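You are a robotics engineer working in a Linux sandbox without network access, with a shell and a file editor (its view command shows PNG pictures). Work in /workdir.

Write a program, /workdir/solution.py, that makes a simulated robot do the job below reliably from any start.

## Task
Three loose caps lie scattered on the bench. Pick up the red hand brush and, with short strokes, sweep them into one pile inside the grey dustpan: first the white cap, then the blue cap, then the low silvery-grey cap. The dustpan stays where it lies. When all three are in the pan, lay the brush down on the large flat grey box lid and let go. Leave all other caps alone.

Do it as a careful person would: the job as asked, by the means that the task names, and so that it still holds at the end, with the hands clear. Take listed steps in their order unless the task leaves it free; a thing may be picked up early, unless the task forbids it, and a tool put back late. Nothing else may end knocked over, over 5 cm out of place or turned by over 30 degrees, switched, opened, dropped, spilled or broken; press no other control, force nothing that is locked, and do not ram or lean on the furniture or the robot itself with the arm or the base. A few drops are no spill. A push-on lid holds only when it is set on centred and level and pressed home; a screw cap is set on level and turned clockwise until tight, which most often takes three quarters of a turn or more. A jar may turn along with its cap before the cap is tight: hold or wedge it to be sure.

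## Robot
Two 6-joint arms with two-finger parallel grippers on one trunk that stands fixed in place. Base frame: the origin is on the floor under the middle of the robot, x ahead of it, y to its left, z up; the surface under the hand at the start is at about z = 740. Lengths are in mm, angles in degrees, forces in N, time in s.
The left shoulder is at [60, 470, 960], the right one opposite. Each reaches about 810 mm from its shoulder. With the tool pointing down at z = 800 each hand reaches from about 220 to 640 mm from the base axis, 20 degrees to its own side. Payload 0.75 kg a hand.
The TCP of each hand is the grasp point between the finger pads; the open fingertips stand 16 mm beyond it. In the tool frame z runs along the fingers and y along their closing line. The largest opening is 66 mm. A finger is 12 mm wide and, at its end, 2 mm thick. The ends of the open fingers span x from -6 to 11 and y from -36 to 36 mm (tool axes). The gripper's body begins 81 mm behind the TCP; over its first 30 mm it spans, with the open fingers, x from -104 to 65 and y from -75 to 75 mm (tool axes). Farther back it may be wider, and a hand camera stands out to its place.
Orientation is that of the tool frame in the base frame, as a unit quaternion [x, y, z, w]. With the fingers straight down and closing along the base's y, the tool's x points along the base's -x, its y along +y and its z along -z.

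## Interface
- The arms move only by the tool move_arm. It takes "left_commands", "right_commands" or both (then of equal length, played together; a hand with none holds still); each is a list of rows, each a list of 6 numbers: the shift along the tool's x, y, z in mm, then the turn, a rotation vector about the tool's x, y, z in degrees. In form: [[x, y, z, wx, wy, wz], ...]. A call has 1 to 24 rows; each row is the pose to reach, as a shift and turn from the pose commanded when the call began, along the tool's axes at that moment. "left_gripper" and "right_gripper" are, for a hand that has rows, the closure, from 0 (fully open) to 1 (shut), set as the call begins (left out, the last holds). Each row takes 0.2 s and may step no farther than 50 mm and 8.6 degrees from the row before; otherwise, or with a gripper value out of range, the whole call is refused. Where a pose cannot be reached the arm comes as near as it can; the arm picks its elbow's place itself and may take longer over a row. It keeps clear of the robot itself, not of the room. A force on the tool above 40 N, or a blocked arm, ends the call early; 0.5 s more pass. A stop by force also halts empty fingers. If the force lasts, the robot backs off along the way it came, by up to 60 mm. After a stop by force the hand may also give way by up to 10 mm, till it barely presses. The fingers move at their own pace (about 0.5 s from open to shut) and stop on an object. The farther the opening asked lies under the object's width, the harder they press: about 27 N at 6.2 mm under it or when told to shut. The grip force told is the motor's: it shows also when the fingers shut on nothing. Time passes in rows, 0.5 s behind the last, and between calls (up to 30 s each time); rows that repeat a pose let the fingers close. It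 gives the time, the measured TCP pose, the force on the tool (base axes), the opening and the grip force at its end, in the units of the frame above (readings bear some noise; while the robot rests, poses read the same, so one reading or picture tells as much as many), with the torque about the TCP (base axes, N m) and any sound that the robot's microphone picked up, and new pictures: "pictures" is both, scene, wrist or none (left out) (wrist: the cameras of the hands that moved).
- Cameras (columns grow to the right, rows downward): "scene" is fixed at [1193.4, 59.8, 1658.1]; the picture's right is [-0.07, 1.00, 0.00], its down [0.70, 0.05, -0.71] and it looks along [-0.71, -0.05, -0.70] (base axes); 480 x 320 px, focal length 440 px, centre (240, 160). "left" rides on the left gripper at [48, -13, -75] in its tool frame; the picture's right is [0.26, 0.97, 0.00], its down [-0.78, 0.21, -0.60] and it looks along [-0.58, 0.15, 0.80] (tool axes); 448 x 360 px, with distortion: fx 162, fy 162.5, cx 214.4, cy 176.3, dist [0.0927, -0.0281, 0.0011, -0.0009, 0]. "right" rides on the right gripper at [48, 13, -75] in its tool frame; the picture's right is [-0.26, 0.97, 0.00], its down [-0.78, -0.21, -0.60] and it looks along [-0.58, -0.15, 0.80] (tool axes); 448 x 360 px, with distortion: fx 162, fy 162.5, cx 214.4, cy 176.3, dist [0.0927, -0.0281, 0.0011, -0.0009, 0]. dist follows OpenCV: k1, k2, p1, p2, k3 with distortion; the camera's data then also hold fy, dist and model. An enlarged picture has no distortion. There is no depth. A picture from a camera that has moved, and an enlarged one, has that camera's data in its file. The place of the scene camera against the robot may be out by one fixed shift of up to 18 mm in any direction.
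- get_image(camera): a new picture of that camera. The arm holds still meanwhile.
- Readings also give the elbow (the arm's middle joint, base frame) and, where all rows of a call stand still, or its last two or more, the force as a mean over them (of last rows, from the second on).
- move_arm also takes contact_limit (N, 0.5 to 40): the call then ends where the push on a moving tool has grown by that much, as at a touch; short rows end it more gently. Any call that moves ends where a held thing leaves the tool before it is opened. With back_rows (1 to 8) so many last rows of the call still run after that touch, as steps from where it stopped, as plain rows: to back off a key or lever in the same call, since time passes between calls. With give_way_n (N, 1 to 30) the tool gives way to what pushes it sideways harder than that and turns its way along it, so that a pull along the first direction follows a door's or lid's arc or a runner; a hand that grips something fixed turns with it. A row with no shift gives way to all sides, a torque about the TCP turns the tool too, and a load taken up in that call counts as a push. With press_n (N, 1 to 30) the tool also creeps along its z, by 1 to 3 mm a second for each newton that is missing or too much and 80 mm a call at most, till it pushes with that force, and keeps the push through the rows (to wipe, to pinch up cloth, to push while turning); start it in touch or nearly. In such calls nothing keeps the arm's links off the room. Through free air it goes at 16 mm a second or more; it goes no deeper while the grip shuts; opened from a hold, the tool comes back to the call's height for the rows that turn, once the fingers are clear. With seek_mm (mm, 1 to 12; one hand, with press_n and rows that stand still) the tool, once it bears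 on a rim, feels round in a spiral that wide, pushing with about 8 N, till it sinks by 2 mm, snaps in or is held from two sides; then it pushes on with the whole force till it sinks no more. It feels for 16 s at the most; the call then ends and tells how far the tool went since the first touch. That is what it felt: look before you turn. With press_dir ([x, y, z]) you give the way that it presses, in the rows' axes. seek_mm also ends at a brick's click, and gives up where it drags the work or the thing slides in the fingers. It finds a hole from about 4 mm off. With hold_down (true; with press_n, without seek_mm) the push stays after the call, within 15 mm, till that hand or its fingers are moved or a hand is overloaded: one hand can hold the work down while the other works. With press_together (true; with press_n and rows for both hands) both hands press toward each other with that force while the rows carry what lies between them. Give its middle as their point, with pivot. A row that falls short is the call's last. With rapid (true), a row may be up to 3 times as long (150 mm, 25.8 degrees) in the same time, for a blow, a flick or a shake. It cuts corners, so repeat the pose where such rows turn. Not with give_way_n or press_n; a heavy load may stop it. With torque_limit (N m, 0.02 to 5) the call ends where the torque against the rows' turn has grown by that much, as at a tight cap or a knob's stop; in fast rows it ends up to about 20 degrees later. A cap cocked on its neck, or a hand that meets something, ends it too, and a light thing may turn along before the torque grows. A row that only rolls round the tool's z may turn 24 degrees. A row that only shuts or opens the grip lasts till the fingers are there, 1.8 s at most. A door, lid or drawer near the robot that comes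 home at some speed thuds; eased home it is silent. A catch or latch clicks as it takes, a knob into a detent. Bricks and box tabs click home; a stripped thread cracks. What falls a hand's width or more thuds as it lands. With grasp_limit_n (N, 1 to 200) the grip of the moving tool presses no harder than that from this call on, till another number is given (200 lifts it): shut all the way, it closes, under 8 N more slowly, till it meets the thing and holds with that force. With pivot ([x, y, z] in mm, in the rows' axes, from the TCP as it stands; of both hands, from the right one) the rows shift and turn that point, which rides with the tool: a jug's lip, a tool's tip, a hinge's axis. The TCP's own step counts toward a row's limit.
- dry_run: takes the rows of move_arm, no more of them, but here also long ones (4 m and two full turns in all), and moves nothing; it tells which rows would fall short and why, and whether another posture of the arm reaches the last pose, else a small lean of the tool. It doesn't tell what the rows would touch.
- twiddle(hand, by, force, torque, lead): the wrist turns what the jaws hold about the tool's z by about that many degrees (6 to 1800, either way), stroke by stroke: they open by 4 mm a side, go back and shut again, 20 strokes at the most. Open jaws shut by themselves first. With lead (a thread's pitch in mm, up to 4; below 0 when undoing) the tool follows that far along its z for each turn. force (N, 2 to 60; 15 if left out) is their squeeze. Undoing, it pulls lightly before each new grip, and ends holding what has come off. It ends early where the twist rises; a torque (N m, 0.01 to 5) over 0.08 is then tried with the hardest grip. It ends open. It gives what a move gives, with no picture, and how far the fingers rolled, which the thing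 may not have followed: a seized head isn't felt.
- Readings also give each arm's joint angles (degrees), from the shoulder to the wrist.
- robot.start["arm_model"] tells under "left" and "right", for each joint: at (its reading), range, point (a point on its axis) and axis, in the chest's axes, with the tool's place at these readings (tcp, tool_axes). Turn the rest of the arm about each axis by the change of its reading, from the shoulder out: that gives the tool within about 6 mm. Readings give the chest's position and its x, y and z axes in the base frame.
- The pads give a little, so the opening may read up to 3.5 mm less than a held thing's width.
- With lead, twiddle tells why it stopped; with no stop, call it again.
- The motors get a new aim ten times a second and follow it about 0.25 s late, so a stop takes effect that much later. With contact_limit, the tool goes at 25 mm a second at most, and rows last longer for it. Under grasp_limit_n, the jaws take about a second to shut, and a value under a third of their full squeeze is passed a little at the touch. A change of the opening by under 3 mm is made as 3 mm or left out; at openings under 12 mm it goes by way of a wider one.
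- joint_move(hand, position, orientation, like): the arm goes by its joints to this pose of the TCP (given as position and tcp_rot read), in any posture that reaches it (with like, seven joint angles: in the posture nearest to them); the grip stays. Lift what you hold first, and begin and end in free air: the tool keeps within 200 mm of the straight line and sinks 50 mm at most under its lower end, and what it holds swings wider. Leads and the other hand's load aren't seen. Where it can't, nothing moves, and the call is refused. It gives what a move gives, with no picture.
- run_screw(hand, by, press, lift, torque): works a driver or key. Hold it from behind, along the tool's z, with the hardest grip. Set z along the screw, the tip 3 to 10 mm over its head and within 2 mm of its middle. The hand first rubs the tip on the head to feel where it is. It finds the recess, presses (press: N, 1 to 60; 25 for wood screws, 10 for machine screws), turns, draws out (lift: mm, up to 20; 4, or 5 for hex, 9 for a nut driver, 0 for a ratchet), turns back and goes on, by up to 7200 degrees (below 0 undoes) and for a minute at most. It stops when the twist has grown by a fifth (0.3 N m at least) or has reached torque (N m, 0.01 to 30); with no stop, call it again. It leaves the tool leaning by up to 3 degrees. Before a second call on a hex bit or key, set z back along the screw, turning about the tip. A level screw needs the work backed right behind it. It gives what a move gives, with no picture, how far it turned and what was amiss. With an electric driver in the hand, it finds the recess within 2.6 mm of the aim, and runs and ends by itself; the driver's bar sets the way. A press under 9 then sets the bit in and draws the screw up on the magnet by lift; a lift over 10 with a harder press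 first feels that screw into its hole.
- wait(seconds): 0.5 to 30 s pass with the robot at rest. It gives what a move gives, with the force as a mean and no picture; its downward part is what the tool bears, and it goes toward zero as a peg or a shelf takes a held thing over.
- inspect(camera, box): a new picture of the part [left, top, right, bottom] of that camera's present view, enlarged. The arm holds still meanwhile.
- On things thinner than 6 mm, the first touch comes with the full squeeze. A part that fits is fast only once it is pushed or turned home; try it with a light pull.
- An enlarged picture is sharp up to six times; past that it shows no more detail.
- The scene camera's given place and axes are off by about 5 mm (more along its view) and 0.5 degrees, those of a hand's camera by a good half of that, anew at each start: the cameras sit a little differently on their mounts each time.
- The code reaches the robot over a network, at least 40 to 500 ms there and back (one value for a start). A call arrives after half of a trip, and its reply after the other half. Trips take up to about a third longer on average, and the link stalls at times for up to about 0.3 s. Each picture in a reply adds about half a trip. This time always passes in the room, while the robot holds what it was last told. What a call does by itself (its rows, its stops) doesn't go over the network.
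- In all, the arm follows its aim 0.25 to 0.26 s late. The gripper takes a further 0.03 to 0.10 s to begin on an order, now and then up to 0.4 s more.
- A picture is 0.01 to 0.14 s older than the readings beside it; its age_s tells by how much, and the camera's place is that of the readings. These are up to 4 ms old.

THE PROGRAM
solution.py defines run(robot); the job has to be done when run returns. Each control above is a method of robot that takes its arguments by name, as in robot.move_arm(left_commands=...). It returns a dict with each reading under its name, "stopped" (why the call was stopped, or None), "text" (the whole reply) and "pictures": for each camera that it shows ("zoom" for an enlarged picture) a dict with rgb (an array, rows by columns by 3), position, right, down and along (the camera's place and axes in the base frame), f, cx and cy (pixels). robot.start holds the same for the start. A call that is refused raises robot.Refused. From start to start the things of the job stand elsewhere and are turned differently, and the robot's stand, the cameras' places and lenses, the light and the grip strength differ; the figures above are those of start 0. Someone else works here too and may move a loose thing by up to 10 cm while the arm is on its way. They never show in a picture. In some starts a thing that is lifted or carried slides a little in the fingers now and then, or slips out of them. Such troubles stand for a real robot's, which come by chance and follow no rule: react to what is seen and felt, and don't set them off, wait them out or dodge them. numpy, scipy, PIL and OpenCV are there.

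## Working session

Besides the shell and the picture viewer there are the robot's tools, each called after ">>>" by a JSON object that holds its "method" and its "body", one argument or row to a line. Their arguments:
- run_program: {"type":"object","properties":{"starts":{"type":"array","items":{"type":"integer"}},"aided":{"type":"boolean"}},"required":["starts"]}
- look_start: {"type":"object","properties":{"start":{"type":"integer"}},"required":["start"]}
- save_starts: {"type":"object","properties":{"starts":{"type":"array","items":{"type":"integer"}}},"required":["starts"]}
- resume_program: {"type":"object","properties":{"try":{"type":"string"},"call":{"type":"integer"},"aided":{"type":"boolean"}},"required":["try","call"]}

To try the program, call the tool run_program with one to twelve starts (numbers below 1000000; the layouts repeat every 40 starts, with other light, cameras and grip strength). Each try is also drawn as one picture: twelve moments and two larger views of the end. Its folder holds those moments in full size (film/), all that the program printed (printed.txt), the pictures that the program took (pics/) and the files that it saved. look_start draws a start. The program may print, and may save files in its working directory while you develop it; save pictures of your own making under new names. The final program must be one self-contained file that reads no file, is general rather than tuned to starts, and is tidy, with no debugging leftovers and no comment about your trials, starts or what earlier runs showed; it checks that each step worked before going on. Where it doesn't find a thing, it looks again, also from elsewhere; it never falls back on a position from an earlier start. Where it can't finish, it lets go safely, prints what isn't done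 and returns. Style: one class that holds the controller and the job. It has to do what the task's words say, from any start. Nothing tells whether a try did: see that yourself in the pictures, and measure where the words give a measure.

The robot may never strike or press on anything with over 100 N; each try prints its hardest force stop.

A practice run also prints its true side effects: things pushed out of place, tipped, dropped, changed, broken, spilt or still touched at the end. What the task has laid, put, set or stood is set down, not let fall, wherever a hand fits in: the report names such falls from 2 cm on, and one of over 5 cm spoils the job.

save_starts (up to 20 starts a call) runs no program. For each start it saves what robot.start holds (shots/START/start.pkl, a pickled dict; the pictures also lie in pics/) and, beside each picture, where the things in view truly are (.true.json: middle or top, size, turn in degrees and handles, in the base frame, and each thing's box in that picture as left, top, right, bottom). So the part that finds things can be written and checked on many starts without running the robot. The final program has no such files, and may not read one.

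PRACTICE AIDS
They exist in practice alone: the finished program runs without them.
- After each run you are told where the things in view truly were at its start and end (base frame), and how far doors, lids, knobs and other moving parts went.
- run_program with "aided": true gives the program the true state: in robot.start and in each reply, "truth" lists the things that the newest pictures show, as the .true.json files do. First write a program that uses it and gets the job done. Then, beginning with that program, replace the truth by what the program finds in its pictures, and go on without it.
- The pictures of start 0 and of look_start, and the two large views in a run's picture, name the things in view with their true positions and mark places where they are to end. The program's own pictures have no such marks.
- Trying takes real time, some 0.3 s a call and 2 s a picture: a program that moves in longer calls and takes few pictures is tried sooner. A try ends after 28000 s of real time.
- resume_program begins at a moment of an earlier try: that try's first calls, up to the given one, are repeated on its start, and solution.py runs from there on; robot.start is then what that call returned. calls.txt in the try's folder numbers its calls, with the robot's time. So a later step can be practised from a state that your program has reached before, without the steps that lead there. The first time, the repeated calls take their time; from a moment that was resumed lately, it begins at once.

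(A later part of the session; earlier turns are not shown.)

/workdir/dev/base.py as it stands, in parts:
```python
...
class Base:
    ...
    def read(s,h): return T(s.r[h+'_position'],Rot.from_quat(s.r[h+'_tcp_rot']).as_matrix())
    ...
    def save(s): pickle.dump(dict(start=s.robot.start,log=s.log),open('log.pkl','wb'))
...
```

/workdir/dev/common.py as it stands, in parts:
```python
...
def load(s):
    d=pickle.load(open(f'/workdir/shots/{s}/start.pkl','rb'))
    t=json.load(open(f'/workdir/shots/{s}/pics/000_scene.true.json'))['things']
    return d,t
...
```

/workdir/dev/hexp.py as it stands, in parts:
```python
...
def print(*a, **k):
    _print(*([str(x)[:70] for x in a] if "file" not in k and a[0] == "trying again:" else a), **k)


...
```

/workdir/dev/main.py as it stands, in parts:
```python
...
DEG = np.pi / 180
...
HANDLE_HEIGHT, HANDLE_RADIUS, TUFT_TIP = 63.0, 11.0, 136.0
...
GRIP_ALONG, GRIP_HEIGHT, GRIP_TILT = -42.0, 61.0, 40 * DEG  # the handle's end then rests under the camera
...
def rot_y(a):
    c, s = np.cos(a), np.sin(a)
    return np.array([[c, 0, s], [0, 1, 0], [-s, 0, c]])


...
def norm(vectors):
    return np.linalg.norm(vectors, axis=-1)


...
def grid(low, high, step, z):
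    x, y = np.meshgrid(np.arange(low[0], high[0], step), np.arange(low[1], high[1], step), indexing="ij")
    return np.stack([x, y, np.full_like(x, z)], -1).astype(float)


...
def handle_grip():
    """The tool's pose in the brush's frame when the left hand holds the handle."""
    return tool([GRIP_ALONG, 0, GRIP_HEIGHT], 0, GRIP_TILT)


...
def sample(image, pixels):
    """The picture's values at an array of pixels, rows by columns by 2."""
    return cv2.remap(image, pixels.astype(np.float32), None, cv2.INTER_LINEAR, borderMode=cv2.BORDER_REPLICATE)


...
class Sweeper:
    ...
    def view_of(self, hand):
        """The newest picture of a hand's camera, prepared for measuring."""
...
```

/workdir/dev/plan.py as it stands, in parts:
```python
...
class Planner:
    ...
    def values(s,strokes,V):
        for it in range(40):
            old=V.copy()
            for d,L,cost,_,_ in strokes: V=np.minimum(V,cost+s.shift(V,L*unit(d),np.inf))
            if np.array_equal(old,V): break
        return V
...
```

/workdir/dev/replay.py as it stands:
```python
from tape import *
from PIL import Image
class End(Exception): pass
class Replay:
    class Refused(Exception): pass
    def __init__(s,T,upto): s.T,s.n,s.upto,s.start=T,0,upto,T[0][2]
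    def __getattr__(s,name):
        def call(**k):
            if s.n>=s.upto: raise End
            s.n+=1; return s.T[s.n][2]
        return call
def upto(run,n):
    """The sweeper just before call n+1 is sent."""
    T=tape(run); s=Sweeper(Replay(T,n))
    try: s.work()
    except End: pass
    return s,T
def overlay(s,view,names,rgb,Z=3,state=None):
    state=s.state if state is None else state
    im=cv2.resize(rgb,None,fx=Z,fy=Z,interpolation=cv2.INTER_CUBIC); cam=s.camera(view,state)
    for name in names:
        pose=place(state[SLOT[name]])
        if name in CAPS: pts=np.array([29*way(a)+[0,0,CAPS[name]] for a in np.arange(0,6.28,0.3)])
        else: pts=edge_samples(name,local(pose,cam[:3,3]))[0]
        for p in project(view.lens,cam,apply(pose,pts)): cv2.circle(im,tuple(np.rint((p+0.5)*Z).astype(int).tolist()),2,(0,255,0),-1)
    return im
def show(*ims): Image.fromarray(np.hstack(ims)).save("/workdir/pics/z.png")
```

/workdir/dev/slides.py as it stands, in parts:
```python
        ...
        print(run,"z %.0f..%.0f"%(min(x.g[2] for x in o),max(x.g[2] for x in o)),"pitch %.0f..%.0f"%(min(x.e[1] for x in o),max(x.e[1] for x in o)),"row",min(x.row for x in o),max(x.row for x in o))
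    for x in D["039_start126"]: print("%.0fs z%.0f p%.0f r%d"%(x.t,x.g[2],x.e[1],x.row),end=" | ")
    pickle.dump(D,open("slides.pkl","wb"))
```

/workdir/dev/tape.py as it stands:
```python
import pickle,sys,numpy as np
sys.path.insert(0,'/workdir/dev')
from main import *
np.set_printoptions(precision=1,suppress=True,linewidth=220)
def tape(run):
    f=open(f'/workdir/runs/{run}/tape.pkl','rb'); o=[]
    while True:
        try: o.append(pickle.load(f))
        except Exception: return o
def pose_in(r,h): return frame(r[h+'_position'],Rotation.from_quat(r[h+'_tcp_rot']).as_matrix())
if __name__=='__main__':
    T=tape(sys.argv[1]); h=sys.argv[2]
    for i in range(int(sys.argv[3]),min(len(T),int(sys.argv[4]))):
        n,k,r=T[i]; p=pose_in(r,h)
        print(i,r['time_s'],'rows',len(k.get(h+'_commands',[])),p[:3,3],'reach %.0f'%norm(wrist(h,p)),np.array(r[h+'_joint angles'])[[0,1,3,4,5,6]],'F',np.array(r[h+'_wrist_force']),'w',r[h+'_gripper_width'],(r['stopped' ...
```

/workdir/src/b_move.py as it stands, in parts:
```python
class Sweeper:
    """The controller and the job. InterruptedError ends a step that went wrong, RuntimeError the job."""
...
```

View /workdir/pics/z.png

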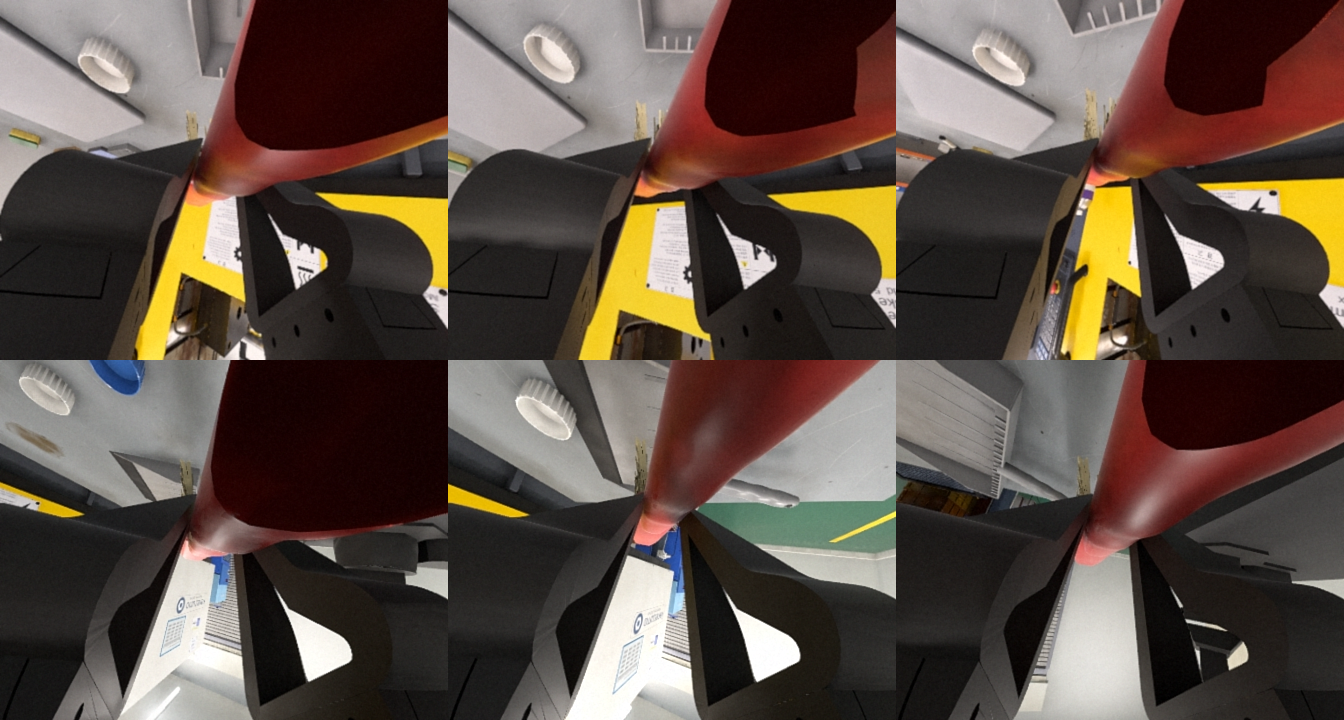

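```bash
cd /workdir/dev; cat > slides2.py <<'E'
from tape import *
from itertools import combinations
D=pickle.load(open('slides.pkl','rb'))
cols=[0,10,20,30,40,55,70,90,120,160]; rws=[-150,-110,-70,-45]
def feats(x):
    m=x.red>0.3; cx,cy=int(x.cx),int(x.cy); f=[]
    n,lab=cv2.connectedComponents(np.uint8(m)); 
    for c in cols:
        col=m[:cy+45,cx+c-2:cx+c+3].mean(1)>0.5
        col=cv2.morphologyEx(np.uint8(col)[:,None],cv2.MORPH_OPEN,np.ones((5,1)))[:,0]
        f.append((np.nonzero(col)[0].max() if col.any() else 0)-x.cy)
    for r in rws:
        row=m[cy+r-2:cy+r+3,cx-50:].mean(0)>0.5
        f.append(np.argmax(row)-50+cx-x.cx)
    f.append(x.row-x.cy)
    return f
X=[];Y=[];R=[];P=[]
for k,(run,o) in enumerate(D.items()):
    for x in o: X.append(feats(x)); Y.append(x.g[2]); R.append(k); P.append(x.e[1])
X,Y,R,P=map(np.array,(X,Y,R,P)); names=["c%d"%c for c in cols]+["r%d"%r for r in rws]+["tip"]
def fit(idx,within,Y=Y):
    A=np.column_stack([X[:,list(idx)],np.eye(R.max()+1)[R] if within else np.ones(len(Y))]); w=np.ones(len(Y))
    for _ in range(4):
        c=np.linalg.lstsq(A*w[:,None],Y*w,rcond=None)[0]; e=A@c-Y; w=1/np.sqrt(1+(e/2)**2)
    return np.sqrt((e**2).mean()),np.percentile(abs(e),99),c[:len(idx)+1].round(3).tolist()
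if __name__=="__main__":
  print(len(Y),Y.std())
  for within in (0,1):
    for k in (1,2,3):
        res=sorted((fit(i,within),[names[j] for j in i]) for i in combinations(range(len(names)),k))
        for r in res[:3]: print(within,"%.2f %.1f"%r[0][:2],r[0][2],r[1])
E
python3 slides2.py
```

```text
333 3.3431789472341906
0 3.11 11.5 [-0.086, 60.803] ['c40']
0 3.15 11.0 [-0.054, 60.153] ['c55']
0 3.16 10.5 [-0.201, 58.698] ['r-45']
0 2.75 7.9 [-0.122, -0.21, 67.367] ['c40', 'tip']
0 2.80 7.7 [-0.107, -0.273, 67.941] ['c55', 'tip']
0 2.83 7.9 [-0.087, -0.273, 67.241] ['c70', 'tip']
0 2.68 8.4 [-0.104, -0.13, -0.214, 65.982] ['c40', 'r-45', 'tip']
0 2.68 8.7 [-0.102, -0.112, -0.216, 67.004] ['c40', 'r-70', 'tip']
0 2.69 8.8 [-0.105, -0.08, -0.216, 68.021] ['c40', 'r-110', 'tip']
1 1.69 6.9 [-0.121, 56.546] ['c70']
1 1.70 6.2 [-0.159, 57.51] ['c55']
1 1.86 7.9 [-0.137, 59.412] ['c40']
1 1.55 5.4 [-0.155, -0.137, 60.037] ['c70', 'tip']
1 1.62 6.3 [-0.184, -0.111, 60.726] ['c55', 'tip']
1 1.65 6.9 [-0.075, -0.076, 57.527] ['c40', 'c70']
1 1.48 5.0 [-0.061, -0.112, -0.111, 60.179] ['c40', 'c70', 'tip']
1 1.50 4.9 [-0.077, -0.087, -0.128, 60.469] ['c55', 'c70', 'tip']
1 1.53 5.4 [-0.058, -0.133, -0.095, 60.783] ['c40', 'c55', 'tip']
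```

```bash
cd /workdir/dev; cat > slides3.py <<'E'
from tape import *
D=pickle.load(open('slides.pkl','rb'))
def edge(x):
    m=int(x.cx-0.5); red=(x.red[:230,m+55:m+70]>0.3).mean(1)>0.5
    return np.max(np.nonzero(red)[0],initial=0)
for run in ("039_start122","039_start126","039_start131","039_start136","039_start121","039_start128"):
    print(run,end=": "); 
    for x in D[run][:34]: print("%d:%d"%(round(x.g[2]),edge(x)),end=" ")
    print()
for run,o in D.items(): e=np.array([edge(x) for x in o]); print(run,"first",e[0],"min",e.min(),"median",np.median(e),"max",e.max(),"z med %.0f"%np.median([x.g[2] for x in o]))
E
python3 slides3.py
```

```text
039_start122: 60:183 59:184 59:192 61:181 65:178 63:178 70:168 
039_start126: 64:217 62:184 64:172 66:161 76:121 75:125 78:124 62:166 62:166 61:181 61:175 64:177 72:124 70:133 70:128 72:123 71:123 71:123 72:139 73:151 66:157 61:174 68:163 72:151 61:188 57:180 63:160 63:161 62:161 63:176 63:158 63:157 62:157 61:166 
039_start131: 62:138 62:139 61:140 63:140 61:138 61:136 62:136 60:198 65:135 64:138 62:169 62:169 61:136 60:135 64:136 64:135 64:138 62:138 63:137 63:138 63:136 62:135 62:132 64:133 63:130 62:134 63:133 
039_start136: 58:166 57:166 57:167 57:168 56:168 56:168 57:169 57:168 58:169 57:169 56:169 58:168 58:169 58:169 58:169 57:169 58:168 55:168 56:229 58:168 58:168 58:168 59:168 
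039_start121: 59:159 59:161 59:158 58:158 58:156 58:155 58:156 58:158 59:160 60:158 59:155 59:155 58:156 60:157 59:156 60:154 59:154 60:154 61:158 60:156 61:157 62:156 61:156 61:156 61:156 61:155 59:155 61:159 61:155 63:156 61:155 61:155 62:155 
039_start128: 59:180 56:180 56:179 57:181 58:177 57:173 57:182 59:182 56:181 58:181 57:180 58:176 56:177 57:170 55:180 57:178 57:176 
039_start121 first 159 min 154 median 156.0 max 161 z med 60
039_start122 first 183 min 168 median 181.0 max 192 z med 61
039_start126 first 217 min 121 median 163.0 max 217 z med 63
039_start128 first 180 min 170 median 180.0 max 182 z med 57
039_start129 first 187 min 181 median 186.5 max 189 z med 63
039_start131 first 138 min 130 median 136.0 max 198 z med 62
039_start132 first 178 min 154 median 169.0 max 228 z med 59
039_start133 first 152 min 143 median 145.0 max 176 z med 62
039_start134 first 152 min 144 median 147.0 max 153 z med 63
039_start136 first 166 min 166 median 168.0 max 229 z med 57
039_start139 first 172 min 143 median 148.0 max 173 z med 59
039_start140 first 161 min 137 median 153.5 max 166 z med 58
```

```bash
cd /workdir/dev; cat > slides4.py <<'E'
from tape import *
D=pickle.load(open('slides.pkl','rb'))
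def last(x,c0,c1,th,close,start,need):
    m=int(x.cx-0.5); red=(x.red[start:260,m+c0:m+c1]>th).sum(1,keepdims=True)>=need
    un=cv2.morphologyEx(np.uint8(red),cv2.MORPH_CLOSE,np.ones((close,1)))
    return start+np.argmin(np.append(un,0))
S=[x for o in D.values() for x in o]; R=np.array([k for k,o in enumerate(D.values()) for x in o]); Y=np.array([x.g[2] for x in S]); P=np.array([x.e[1] for x in S])
def fit(X,Y):
    A=np.column_stack([X,np.eye(R.max()+1)[R]]); c=np.linalg.lstsq(A,Y,rcond=None)[0]; e=A@c-Y
    return round(np.sqrt((e**2).mean()),2),round(abs(e).max(),1),c[:X.shape[1]].round(3).tolist()
res=[]
for th,close,need,c0 in product((0.25,0.35,0.45,0.55),(1,5,9,17),(2,4),(-40,-30)):
    t=np.array([last(x,c0,5,th,close,150,need) for x in S]); res.append((fit(np.column_stack([Y,P]),t),th,close,need,c0))
for r in sorted(res)[:6]: print("tip",r)
print([r for r in res if r[1:]==(0.25,17,4,-40)])
_,th,close,need,c0=sorted(res)[0]; t=np.array([last(x,c0,5,th,close,150,need) for x in S]); res=[]
for c,th,close in product((25,35,45,55,70),(0.2,0.3,0.45),(5,17,35)):
    e=np.array([last(x,c,c+12,th,close,90,6) for x in S]); res.append((fit(np.column_stack([e,t]),Y),c,th,close))
for r in sorted(res)[:8]: print("both",r)
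E
python3 slides4.py
```

```text
tip ((np.float64(2.81), np.float64(18.4), [-0.428, -1.801]), 0.25, 1, 2, -30)
tip ((np.float64(2.85), np.float64(17.0), [-0.476, -1.812]), 0.25, 1, 2, -40)
tip ((np.float64(2.9), np.float64(16.7), [-0.448, -1.785]), 0.25, 5, 2, -40)
tip ((np.float64(2.91), np.float64(18.2), [-0.404, -1.783]), 0.25, 5, 2, -30)
tip ((np.float64(2.92), np.float64(18.5), [-0.497, -1.847]), 0.25, 1, 4, -40)
tip ((np.float64(2.92), np.float64(18.9), [-0.463, -1.816]), 0.25, 1, 4, -30)
[((np.float64(5.43), np.float64(58.0), [-0.567, -1.503]), 0.25, 17, 4, -40)]
both ((np.float64(1.53), np.float64(9.2), [-0.134, -0.188]), 70, 0.3, 35)
both ((np.float64(1.69), np.float64(6.8), [-0.101, -0.183]), 70, 0.45, 35)
both ((np.float64(1.69), np.float64(7.0), [-0.105, -0.176]), 70, 0.2, 17)
both ((np.float64(1.7), np.float64(6.5), [-0.088, -0.185]), 70, 0.2, 35)
both ((np.float64(1.72), np.float64(6.8), [-0.101, -0.173]), 70, 0.2, 5)
both ((np.float64(1.75), np.float64(6.6), [-0.094, -0.169]), 70, 0.3, 17)
both ((np.float64(1.79), np.float64(7.0), [-0.083, -0.186]), 70, 0.3, 5)
both ((np.float64(1.82), np.float64(8.0), [-0.068, -0.139]), 55, 0.2, 35)
```

```bash
cd /workdir/dev; cat > slides5.py <<'E'
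from tape import *
D=pickle.load(open('slides.pkl','rb'))
def last(x,c0,c1,th,close,start,need):
    m=int(x.cx-0.5); red=(x.red[start:260,m+c0:m+c1]>th).sum(1,keepdims=True)>=need
    un=cv2.morphologyEx(np.uint8(red),cv2.MORPH_CLOSE,np.ones((close,1)))
    return start+np.argmin(np.append(un,0))
for run,o in D.items():
    T=tape(run); grips=[]; prev=-9
    for x in o:
        if prev<0 or any(T[i][2].get("holder")!="left" for i in range(prev,x.i)): grips.append([])
        grips[-1].append(x); prev=x.i
    for g in grips:
        m=np.array([0.14*last(x,65,77,0.3,35,90,6)+0.28*last(x,-30,5,0.25,5,150,2) for x in g]); z=np.array([x.g[2] for x in g])
        s=np.array([np.median(m[:min(k+1,3)])-m[k] for k in range(len(g))]); dz=z-np.median(z[:3])
        print(run[4:],"z0 %.0f"%np.median(z[:3]), " ".join("%.0f:%.0f"%(a,b) for a,b in zip(dz,s)) if max(dz.max(),s.max())>4 else "max %.1f %.1f"%(dz.max(),s.max()))
E
python3 slides5.py
```

```text
start121 z0 59 0:0 -0:0 0:0 -1:-0 -1:9 -1:9 -1:-0 -1:10 0:-0 1:-0 1:2 0:1 -1:2 1:0 1:0 1:0 0:10 1:1 2:0 1:0 2:0 3:1 2:1 2:1 2:1 2:1 0:1 2:1 2:3 4:2 2:4 2:11 3:11
start122 z0 59 1:0 -0:-0 0:-1 2:2 5:2 4:3 11:4
start126 z0 64 0:0 -1:1 0:4 2:7 13:12 11:12 14:13
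start126 z0 62 0:0 0:0 -1:0 -1:0 2:2 10:6 8:7 8:6 10:7 9:6 8:6 10:9 10:8
start126 z0 66 0:0 -5:0 2:5 6:7
start126 z0 61 0:0 -3:1 2:4 3:4 1:4 2:4 3:4 2:3 2:4 -0:4 5:4 5:5 4:5
start126 z0 62 max 3.2 0.4
start126 z0 62 max 0.0 0.0
start128 z0 56 max 3.4 1.7
start129 z0 62 max 2.7 2.8
start131 z0 62 max 2.6 0.7
start132 z0 58 max 3.7 1.7
start133 z0 61 max 3.5 3.1
start134 z0 62 max 2.2 3.4
start136 z0 57 max 1.4 2.4
start139 z0 57 max 3.7 1.7
start140 z0 58 max 3.8 1.3
```

```bash
cd /workdir/dev; for v in "0.25,9,150,2" "0.25,13,150,2" "0.15,5,150,2" "0.2,9,150,2"; do echo $v; sed "s/0.25,5,150,2/$v/; s/>4 else/>4.5 else/" slides5.py > /tmp/s5.py; cp /tmp/s5.py s5tmp.py; python3 s5tmp.py | grep -v "max . *[0-9.]* [0-2]\.\|start126" | cut -c1-200; done; rm s5tmp.py
```

```text
0.25,9,150,2
start121 z0 59 0:0 -0:0 0:0 -1:-0 -1:9 -1:9 -1:-0 -1:10 0:-0 1:-0 1:2 0:1 -1:2 1:0 1:0 1:0 0:10 1:1 2:0 1:0 2:0 3:1 2:1 2:1 2:1 2:1 0:1 2:1 2:3 4:2 2:4 2:11 3:11
start122 z0 59 1:0 -0:1 0:0 2:3 5:2 4:1 11:5
start132 z0 58 0:0 0:3 -1:-4 -1:4 0:0 -1:4 0:4 -0:4 0:4 0:5 0:5 1:6 1:5 2:6 3:6 4:6 2:6 2:6 1:5 1:5 1:5
start133 z0 61 max 3.5 3.1
start134 z0 62 max 2.2 3.4
0.25,13,150,2
start121 z0 59 0:0 -0:0 0:0 -1:-0 -1:9 -1:9 -1:-0 -1:10 0:-0 1:-0 1:2 0:1 -1:2 1:0 1:0 1:0 0:10 1:1 2:0 1:0 2:0 3:1 2:1 2:1 2:1 2:1 0:1 2:1 2:3 4:2 2:4 2:11 3:11
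start122 z0 59 1:0 -0:1 0:0 2:3 5:2 4:1 11:5
start129 z0 62 max 2.7 3.2
start132 z0 58 0:0 0:3 -1:-4 -1:4 0:0 -1:4 0:4 -0:4 0:4 0:5 0:5 1:6 1:5 2:6 3:6 4:6 2:6 2:6 1:5 1:5 1:5
start133 z0 61 max 3.5 3.1
start134 z0 62 max 2.2 3.4
start139 z0 57 1:0 -0:1 0:0 -0:3 1:3 2:3 2:3 1:4 1:4 1:4 2:4 3:4 3:4 3:4 2:4 1:4 2:4 1:4 2:4 2:4 -0:4 1:4 3:4 2:4 2:4 2:4 4:5
0.15,5,150,2
start121 z0 59 0:0 -0:0 0:0 -1:-0 -1:9 -1:9 -1:-0 -1:9 0:-0 1:0 1:2 0:1 -1:2 1:0 1:0 1:0 0:9 1:1 2:0 1:0 2:0 3:1 2:1 2:1 2:1 2:1 0:1 2:1 2:3 4:2 2:3 2:11 3:11
start122 z0 59 1:0 -0:1 0:-5 2:3 5:3 4:5 11:4
start129 z0 62 max 2.7 3.1
start133 z0 61 max 3.5 3.2
start139 z0 57 1:0 -0:-8 0:0 -0:8 1:2 2:14 2:2 1:12 1:12 1:15 2:14 3:15 3:14 3:14 2:15 1:12 2:12 1:15 2:14 2:14 -0:15 1:1 3:15 2:1 2:15 2:15 4:15
0.2,9,150,2
start121 z0 59 0:0 -0:0 0:0 -1:-0 -1:9 -1:9 -1:-0 -1:10 0:-0 1:0 1:2 0:1 -1:2 1:0 1:0 1:0 0:10 1:1 2:0 1:0 2:0 3:1 2:1 2:1 2:1 2:1 0:1 2:1 2:3 4:2 2:4 2:12 3:11
start122 z0 59 1:0 -0:1 0:0 2:3 5:2 4:0 11:4
start132 z0 58 0:0 0:3 -1:-4 -1:4 0:0 -1:4 0:4 -0:5 0:5 0:5 0:5 1:6 1:5 2:6 3:6 4:6 2:6 2:6 1:6 1:5 1:6
start133 z0 61 max 3.5 3.1
start134 z0 62 max 2.2 3.1
start139 z0 57 max 3.7 4.3
```

```bash
cd /workdir/dev; cat > slides6.py <<'E'
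from tape import *
import time
D=pickle.load(open('slides.pkl','rb'))
def measure(red,lens,far=-45,R=11):
    pixels=grid((int(lens.centre[0])-45,0),(440,215),4,0)[...,:2].reshape(-1,2)
    rays=cv2.undistortPoints(((pixels-lens.centre)/lens.focal)[:,None],np.eye(3),np.array(lens.dist,float))[:,0]
    camera=handle_grip()@lens.mount
    rays=np.column_stack([rays,np.ones(len(rays))])@camera[:3,:3].T
    seen=np.where(sample(red,pixels[None])[0]>0.2,1,-1); best=(-np.inf,)
    drops=np.arange(-10,26.1,1)
    for pitch in np.arange(-14,16,1.5)*DEG:
        axis=rot_y(pitch)[:,0]; across=np.cross(axis,rays); across/=norm(across)[:,None]
        up=np.cross(across,rays); 
        for side in (-3,-1.5,0,1.5,3):
            to=np.array([GRIP_ALONG,side,HANDLE_HEIGHT])-camera[:3,3]
            apart=(across@to)-drops[:,None]*across[:,2]
            along=-((up@to)-drops[:,None]*up[:,2])/(up@axis)
            ahead=(np.cross(across,axis)@to)*(np.cross(across,axis)*rays).sum(1)>0
            score=((abs(apart)<R)&ahead&(along<far-GRIP_ALONG))@seen
            if score.max()>best[0]: best=(score.max(),drops[score.argmax()],pitch/DEG,side)
    return best
for run,o in D.items():
    T=tape(run); s=Sweeper(Record(start=T[0][2])); s.view_of("left"); grips=[]; prev=-9
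    for x in o:
        if prev<0 or any(T[i][2].get("holder")!="left" for i in range(prev,x.i)): grips.append([])
        grips[-1].append(x); prev=x.i
    for g in grips:
        t=time.time(); M=np.array([measure(x.red,s.lens["left"],int(sys.argv[1])) for x in g]); m=M[:,1]; z=np.array([x.g[2] for x in g])
        sl=np.array([m[k]-np.median(m[:min(k+1,3)]) for k in range(len(g))]); dz=z-np.median(z[:3])
        print(run[9:],"z0 %.0f m0 %.0f"%(np.median(z[:3]),np.median(m[:3])),"pitch e %.1f"%(M[:,2]-[x.e[1] for x in g]).std()," ".join("%.0f:%.0f"%(a,b) for a,b in zip(dz,sl)) if max(dz.max(),sl.max())>4.5 else "max %.1f %.1f"%(dz.max(),sl.max()),"%.2fs"%((time.time()-t)/len(g)))
E
OMP_NUM_THREADS=1 python3 slides6.py 140
```

```text
121 z0 59 m0 -4 pitch e 1.5 0:0 -0:0 0:-1 -1:-2 -1:4 -1:4 -1:0 -1:3 0:-1 1:-1 1:1 0:1 -1:1 1:-1 1:0 1:4 0:6 1:0 2:0 1:1 2:1 3:2 2:3 2:1 2:3 2:1 0:4 2:2 2:6 4:4 2:6 2:6 3:6 0.05s
122 z0 59 m0 -8 pitch e 0.8 1:0 -0:0 0:0 2:3 5:5 4:7 11:10 0.05s
126 z0 64 m0 -3 pitch e 1.2 0:0 -1:1 0:5 2:7 13:12 11:12 14:14 0.05s
126 z0 62 m0 -3 pitch e 1.6 0:0 0:0 -1:2 -1:2 2:3 10:7 8:7 8:4 10:7 9:7 8:5 10:10 10:13 0.05s
126 z0 66 m0 -2 pitch e 0.9 0:0 -5:2 2:6 6:10 0.05s
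126 z0 61 m0 -7 pitch e 1.2 0:0 -3:1 2:6 3:4 1:6 2:7 3:4 2:5 2:5 -0:5 5:5 5:8 4:8 0.05s
126 z0 62 m0 -3 pitch e 1.0 max 3.2 3.0 0.05s
126 z0 62 m0 -6 pitch e 0.0 max 0.0 0.0 0.05s
128 z0 56 m0 -4 pitch e 1.2 max 3.4 1.0 0.05s
129 z0 62 m0 -6 pitch e 0.9 -3:0 0:0 0:2 -0:2 1:2 0:2 1:2 0:2 -2:2 -1:3 0:2 -0:2 -2:2 -1:2 -3:0 -1:3 -1:2 0:2 -1:2 -0:2 1:4 1:4 -2:8 2:3 -0:3 0:3 1:3 0:3 1:5 2:5 2:5 1:3 2:5 2:3 2:5 3:5 0.05s
131 z0 62 m0 -1 pitch e 0.9 max 2.6 4.0 0.05s
132 z0 58 m0 -5 pitch e 0.8 max 3.7 3.0 0.05s
133 z0 61 m0 -2 pitch e 1.2 max 3.5 4.0 0.05s
134 z0 62 m0 -4 pitch e 1.7 -1:0 0:-0 0:2 -0:0 -1:0 -1:2 0:0 0:1 -0:-1 0:-1 1:0 1:1 0:8 -0:6 2:2 1:4 1:2 1:2 1:3 2:3 1:3 2:3 2:3 2:3 1:6 1:4 2:2 2:6 0.05s
136 z0 57 m0 -4 pitch e 1.2 0:0 -0:0 0:1 -1:1 -2:-1 -1:4 -1:0 -0:2 1:2 0:0 -1:2 0:2 0:5 1:2 0:3 -0:0 1:2 -2:2 -1:2 1:2 0:2 0:2 1:2 0.05s
139 z0 57 m0 -6 pitch e 0.8 max 3.7 3.0 0.05s
140 z0 58 m0 -4 pitch e 1.0 max 3.8 3.0 0.05s
```

```bash
cd /workdir/dev; python3 - <<'E'
from replay import *
D=pickle.load(open('slides.pkl','rb'))
sel=[D["039_start121"][4],D["039_start134"][12],D["039_start129"][22]]
Image.fromarray(np.vstack([np.hstack([x.rgb[:230] for x in sel]),np.hstack([np.uint8(255*np.dstack([x.red[:230]>0.2,x.red[:230],x.red[:230]])) for x in sel])])).save('/workdir/pics/z.png')
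print(sel[0].rgb[40:100:20,300:420:40])
E
```

```text
[[[137  48  49]
  [129  37  37]
  [118  40  42]]

 [[135  56  60]
  [116  35  36]
  [113  44  47]]

 [[135  75  82]
  [107  34  35]
  [ 79  65  70]]]
```

View /workdir/pics/z.png

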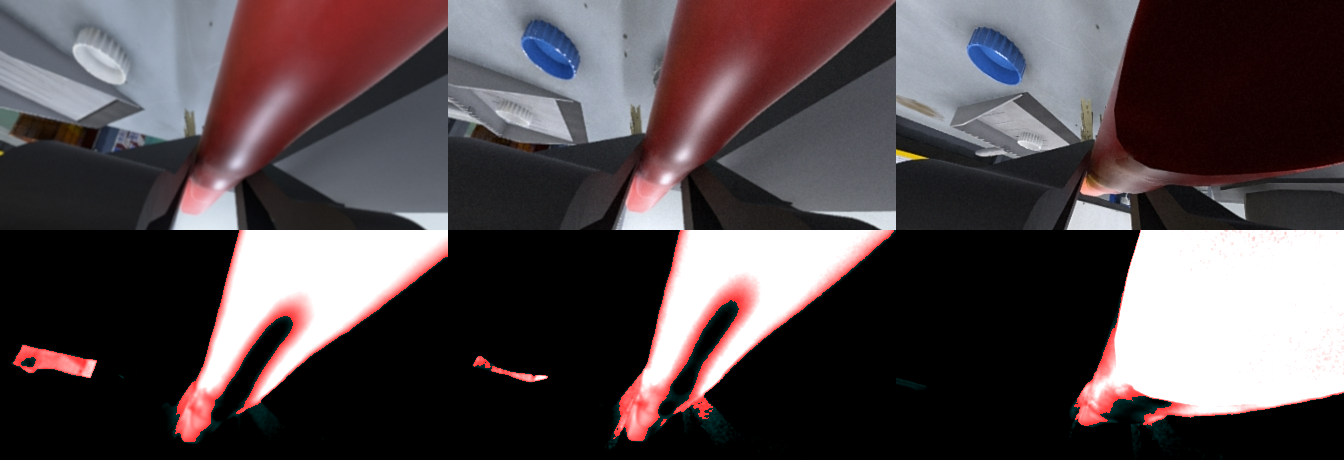

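```bash
cd /workdir/dev; python3 - <<'E'
s=open('slides6.py').read()
s=s.replace("seen=np.where(sample(red,pixels[None])[0]>0.2,1,-1)","outline=max(cv2.findContours(cv2.morphologyEx(np.uint8(red[:225]>0.25),cv2.MORPH_OPEN,np.ones((3,3))),cv2.RETR_EXTERNAL,cv2.CHAIN_APPROX_SIMPLE)[0],key=cv2.contourArea); seen=2.0*sample(cv2.fillConvexPoly(np.zeros(red.shape,np.uint8),cv2.convexHull(outline),1),pixels[None])[0]-1")
open('slides6.py','w').write(s)
E
OMP_NUM_THREADS=1 python3 slides6.py 140 | cut -c1-220
cat > slides7.py <<'E'
from tape import *
D=pickle.load(open('slides.pkl','rb'))
def feat(x):
    outline=max(cv2.findContours(cv2.morphologyEx(np.uint8(x.red[:235]>0.25),cv2.MORPH_OPEN,np.ones((3,3))),cv2.RETR_EXTERNAL,cv2.CHAIN_APPROX_SIMPLE)[0],key=cv2.contourArea)
    m=cv2.fillConvexPoly(np.zeros(x.red.shape,np.uint8),cv2.convexHull(outline),1); c=int(x.cx)
    w=m[:,c+40:c+90].sum(0).mean()
    return [w,outline[:,0,1].max(),np.sqrt(m.sum()),m[:,c+10:c+30].sum(0).mean()]
S=[x for o in D.values() for x in o]; R=np.array([k for k,o in enumerate(D.values()) for x in o]); Y=np.array([x.g[2] for x in S]); X=np.array([feat(x) for x in S])
for idx in ([0],[1],[3],[0,1],[1,2],[1,3],[0,3],[2,3],[0,1,2,3]):
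    A=np.column_stack([X[:,idx],np.eye(R.max()+1)[R]]); c=np.linalg.lstsq(A,Y,rcond=None)[0]; e=A@c-Y
    print(idx,round(np.sqrt((e**2).mean()),2),round(abs(e).max(),1),c[:len(idx)].round(3).tolist())
E
python3 slides7.py
```

```text
121 z0 59 m0 -9 pitch e 1.0 0:0 -0:-2 0:0 -1:2 -1:3 -1:3 -1:1 -1:4 0:2 1:2 1:2 0:2 -1:2 1:2 1:3 1:5 0:5 1:5 2:4 1:4 2:4 3:4 2:4 2:4 2:4 2:4 0:5 2:5 2:7 4:7 2:7 2:7 3:7 0.05s
122 z0 59 m0 -10 pitch e 1.5 1:0 -0:0 0:0 2:5 5:1 4:0 11:12 0.05s
126 z0 64 m0 -7 pitch e 4.7 0:0 -1:2 0:7 2:10 13:-3 11:10 14:16 0.05s
126 z0 62 m0 -8 pitch e 3.7 0:0 0:0 -1:3 -1:0 2:3 10:6 8:-2 8:8 10:1 9:7 8:-1 10:13 10:3 0.05s
126 z0 66 m0 -4 pitch e 3.8 0:0 -5:2 2:0 6:-5 0.05s
126 z0 61 m0 -9 pitch e 2.1 0:0 -3:1 2:0 3:0 1:0 2:6 3:4 2:5 2:5 -0:5 5:-1 5:6 4:4 0.05s
126 z0 62 m0 -10 pitch e 0.9 3:0 0:0 -0:2 -1:4 0:1 -2:4 -1:1 0:4 -0:0 -1:4 -0:7 1:5 0.05s
126 z0 62 m0 -10 pitch e 0.0 max 0.0 0.0 0.05s
128 z0 56 m0 -7 pitch e 1.4 max 3.4 4.0 0.05s
129 z0 62 m0 -6 pitch e 1.0 max 2.7 4.0 0.05s
131 z0 62 m0 -7 pitch e 1.9 0:0 0:-0 -1:-3 1:0 -1:-2 -1:-3 -0:-3 -2:-3 3:2 2:-2 -0:3 -0:-2 -0:-3 -2:-3 2:-2 2:5 3:5 0:1 1:-2 1:-2 1:-2 0:-3 0:0 2:-3 1:-3 1:-2 1:-3 0.05s
132 z0 58 m0 -10 pitch e 0.9 max 3.7 4.0 0.05s
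133 z0 61 m0 -9 pitch e 1.9 -0:0 1:2 0:0 1:4 -0:-1 -0:0 1:3 0:3 -0:-1 -0:-1 -0:4 2:5 1:-1 -0:0 0:3 1:5 1:-1 0:0 0:3 0:0 0:0 1:6 3:4 2:2 2:0 2:-1 1:-1 3:7 2:-1 2:0 1:-1 2:6 2:6 4:7 3:-1 3:-1 2:-1 3:-1 3:-1 3:6 4:0 3:2 0.0
134 z0 62 m0 -9 pitch e 1.5 -1:0 0:-2 0:-1 -0:1 -1:1 -1:-1 0:1 0:2 -0:2 0:0 1:3 1:2 0:1 -0:5 2:5 1:5 1:5 1:3 1:1 2:0 1:6 2:6 2:4 2:6 1:4 1:4 2:5 2:-1 0.05s
136 z0 57 m0 -7 pitch e 1.4 0:0 -0:0 0:-1 -1:-1 -2:0 -1:5 -1:1 -0:3 1:3 0:3 -1:3 0:2 0:5 1:1 0:3 -0:1 1:3 -2:2 -1:2 1:3 0:3 0:1 1:3 0.05s
139 z0 57 m0 -10 pitch e 0.9 1:0 -0:2 0:0 -0:0 1:0 2:0 2:2 1:0 1:0 1:0 2:3 3:0 3:0 3:0 2:1 1:1 2:1 1:4 2:0 2:2 -0:0 1:2 3:0 2:5 2:2 2:5 4:0 0.05s
140 z0 58 m0 -8 pitch e 1.3 max 3.8 3.0 0.05s
[0] 1.88 10.4 [-0.084]
[1] 2.09 10.9 [-0.109]
[3] 2.03 11.4 [-0.094]
[0, 1] 1.83 9.7 [-0.077, -0.073]
[1, 2] 1.59 6.9 [-0.09, -0.134]
[1, 3] 2.0 10.8 [-0.058, -0.076]
[0, 3] 1.88 10.4 [-0.078, -0.011]
[2, 3] 1.67 7.9 [-0.129, -0.022]
[0, 1, 2, 3] 1.56 6.7 [0.053, -0.097, -0.186, -0.016]
```

```bash
cd /workdir/dev; python3 - <<'E'
import re
s=open('slides6.py').read()
i=s.index("outline=max("); j=s.index("; best=(-np.inf,)")
s=s[:i]+"seen=np.where(sample(cv2.morphologyEx(red,cv2.MORPH_CLOSE,np.ones((K,K))),pixels[None])[0]>0.25,1,-W)"+s[j:]
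s=s.replace("def measure","K=int(sys.argv[2]); W=float(sys.argv[3]); E=[]\ndef measure").replace("np.arange(-10,26.1,1)","np.arange(-14,26.1,1)")
s=s.replace("        print(run[9:]","        E+=list(m-z-np.mean(m-z))\n        if len(sys.argv)>4: print(run[9:]")+"print(sys.argv[1:],np.std(E).round(2),np.abs(E).max().round(1))\n"
open('slides6.py','w').write(s)
E
export OMP_NUM_THREADS=1; (python3 slides6.py 140 1 1; python3 slides6.py 140 1 0.3; python3 slides6.py 140 31 1) & (python3 slides6.py 140 31 0.5; python3 slides6.py -20 31 1;  python3 slides6.py 140 1 0.15); wait
```

```text
['140', '1', '1'] 1.92 13.9
['140', '31', '0.5'] 3.08 10.3
['140', '1', '0.3'] 1.88 7.4
['-20', '31', '1'] 2.94 9.0
['140', '1', '0.15'] 2.6 9.1
['140', '31', '1'] 2.72 12.1
```

```bash
cd /workdir/dev; export OMP_NUM_THREADS=1; python3 slides6.py 140 1 0.45 v | cut -c1-200
```

```text
121 z0 59 m0 -6 pitch e 1.0 0:0 -0:0 0:-1 -1:1 -1:2 -1:2 -1:2 -1:0 0:1 1:1 1:3 0:3 -1:3 1:1 1:2 1:1 0:4 1:2 2:0 1:1 2:1 3:3 2:3 2:3 2:3 2:3 0:4 2:2 2:6 4:4 2:6 2:6 3:6 0.06s
122 z0 59 m0 -8 pitch e 0.6 1:0 -0:0 0:-2 2:3 5:5 4:5 11:10 0.06s
126 z0 64 m0 -3 pitch e 1.8 0:0 -1:3 0:5 2:7 13:10 11:12 14:12 0.06s
126 z0 62 m0 -3 pitch e 1.4 0:0 0:0 -1:2 -1:0 2:0 10:5 8:7 8:7 10:7 9:5 8:5 10:10 10:13 0.06s
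126 z0 66 m0 -4 pitch e 0.6 0:0 -5:0 2:7 6:9 0.06s
126 z0 61 m0 -7 pitch e 1.3 0:0 -3:0 2:6 3:4 1:3 2:5 3:4 2:3 2:3 -0:5 5:3 5:6 4:7 0.06s
126 z0 62 m0 -4 pitch e 0.4 max 3.2 1.0 0.06s
126 z0 62 m0 -7 pitch e 0.0 max 0.0 0.0 0.06s
128 z0 56 m0 -4 pitch e 1.2 max 3.4 1.0 0.06s
129 z0 62 m0 -6 pitch e 1.2 -3:0 0:0 0:0 -0:0 1:0 0:0 1:2 0:2 -2:2 -1:2 0:2 -0:2 -2:2 -1:0 -3:0 -1:2 -1:2 0:2 -1:2 -0:2 1:2 1:2 -2:6 2:4 -0:4 0:4 1:4 0:1 1:1 2:1 2:1 1:3 2:3 2:1 2:3 3:3 0.06s
131 z0 62 m0 -3 pitch e 0.9 max 2.6 4.0 0.06s
132 z0 58 m0 -6 pitch e 1.1 max 3.7 2.0 0.06s
133 z0 61 m0 -5 pitch e 1.5 -0:0 1:-2 0:0 1:2 -0:1 -0:1 1:1 0:1 -0:4 -0:2 -0:0 2:3 1:1 -0:4 0:1 1:3 1:1 0:1 0:3 0:6 0:4 1:2 3:3 2:2 2:2 2:7 1:3 3:3 2:0 2:2 1:4 2:2 2:2 4:5 3:-2 3:0 2:5 3:5 3:4 3:5 4:5
134 z0 62 m0 -5 pitch e 1.0 -1:0 0:0 0:1 -0:-1 -1:1 -1:1 0:-1 0:0 -0:0 0:0 1:1 1:1 0:3 -0:3 2:3 1:3 1:3 1:1 1:4 2:2 1:2 2:4 2:4 2:2 1:5 1:3 2:3 2:5 0.06s
136 z0 57 m0 -4 pitch e 1.4 max 1.4 4.0 0.06s
139 z0 57 m0 -7 pitch e 1.0 max 3.7 2.0 0.06s
140 z0 58 m0 -4 pitch e 0.9 max 3.8 2.0 0.06s
['140', '1', '0.45', 'v'] 1.69 6.3
```

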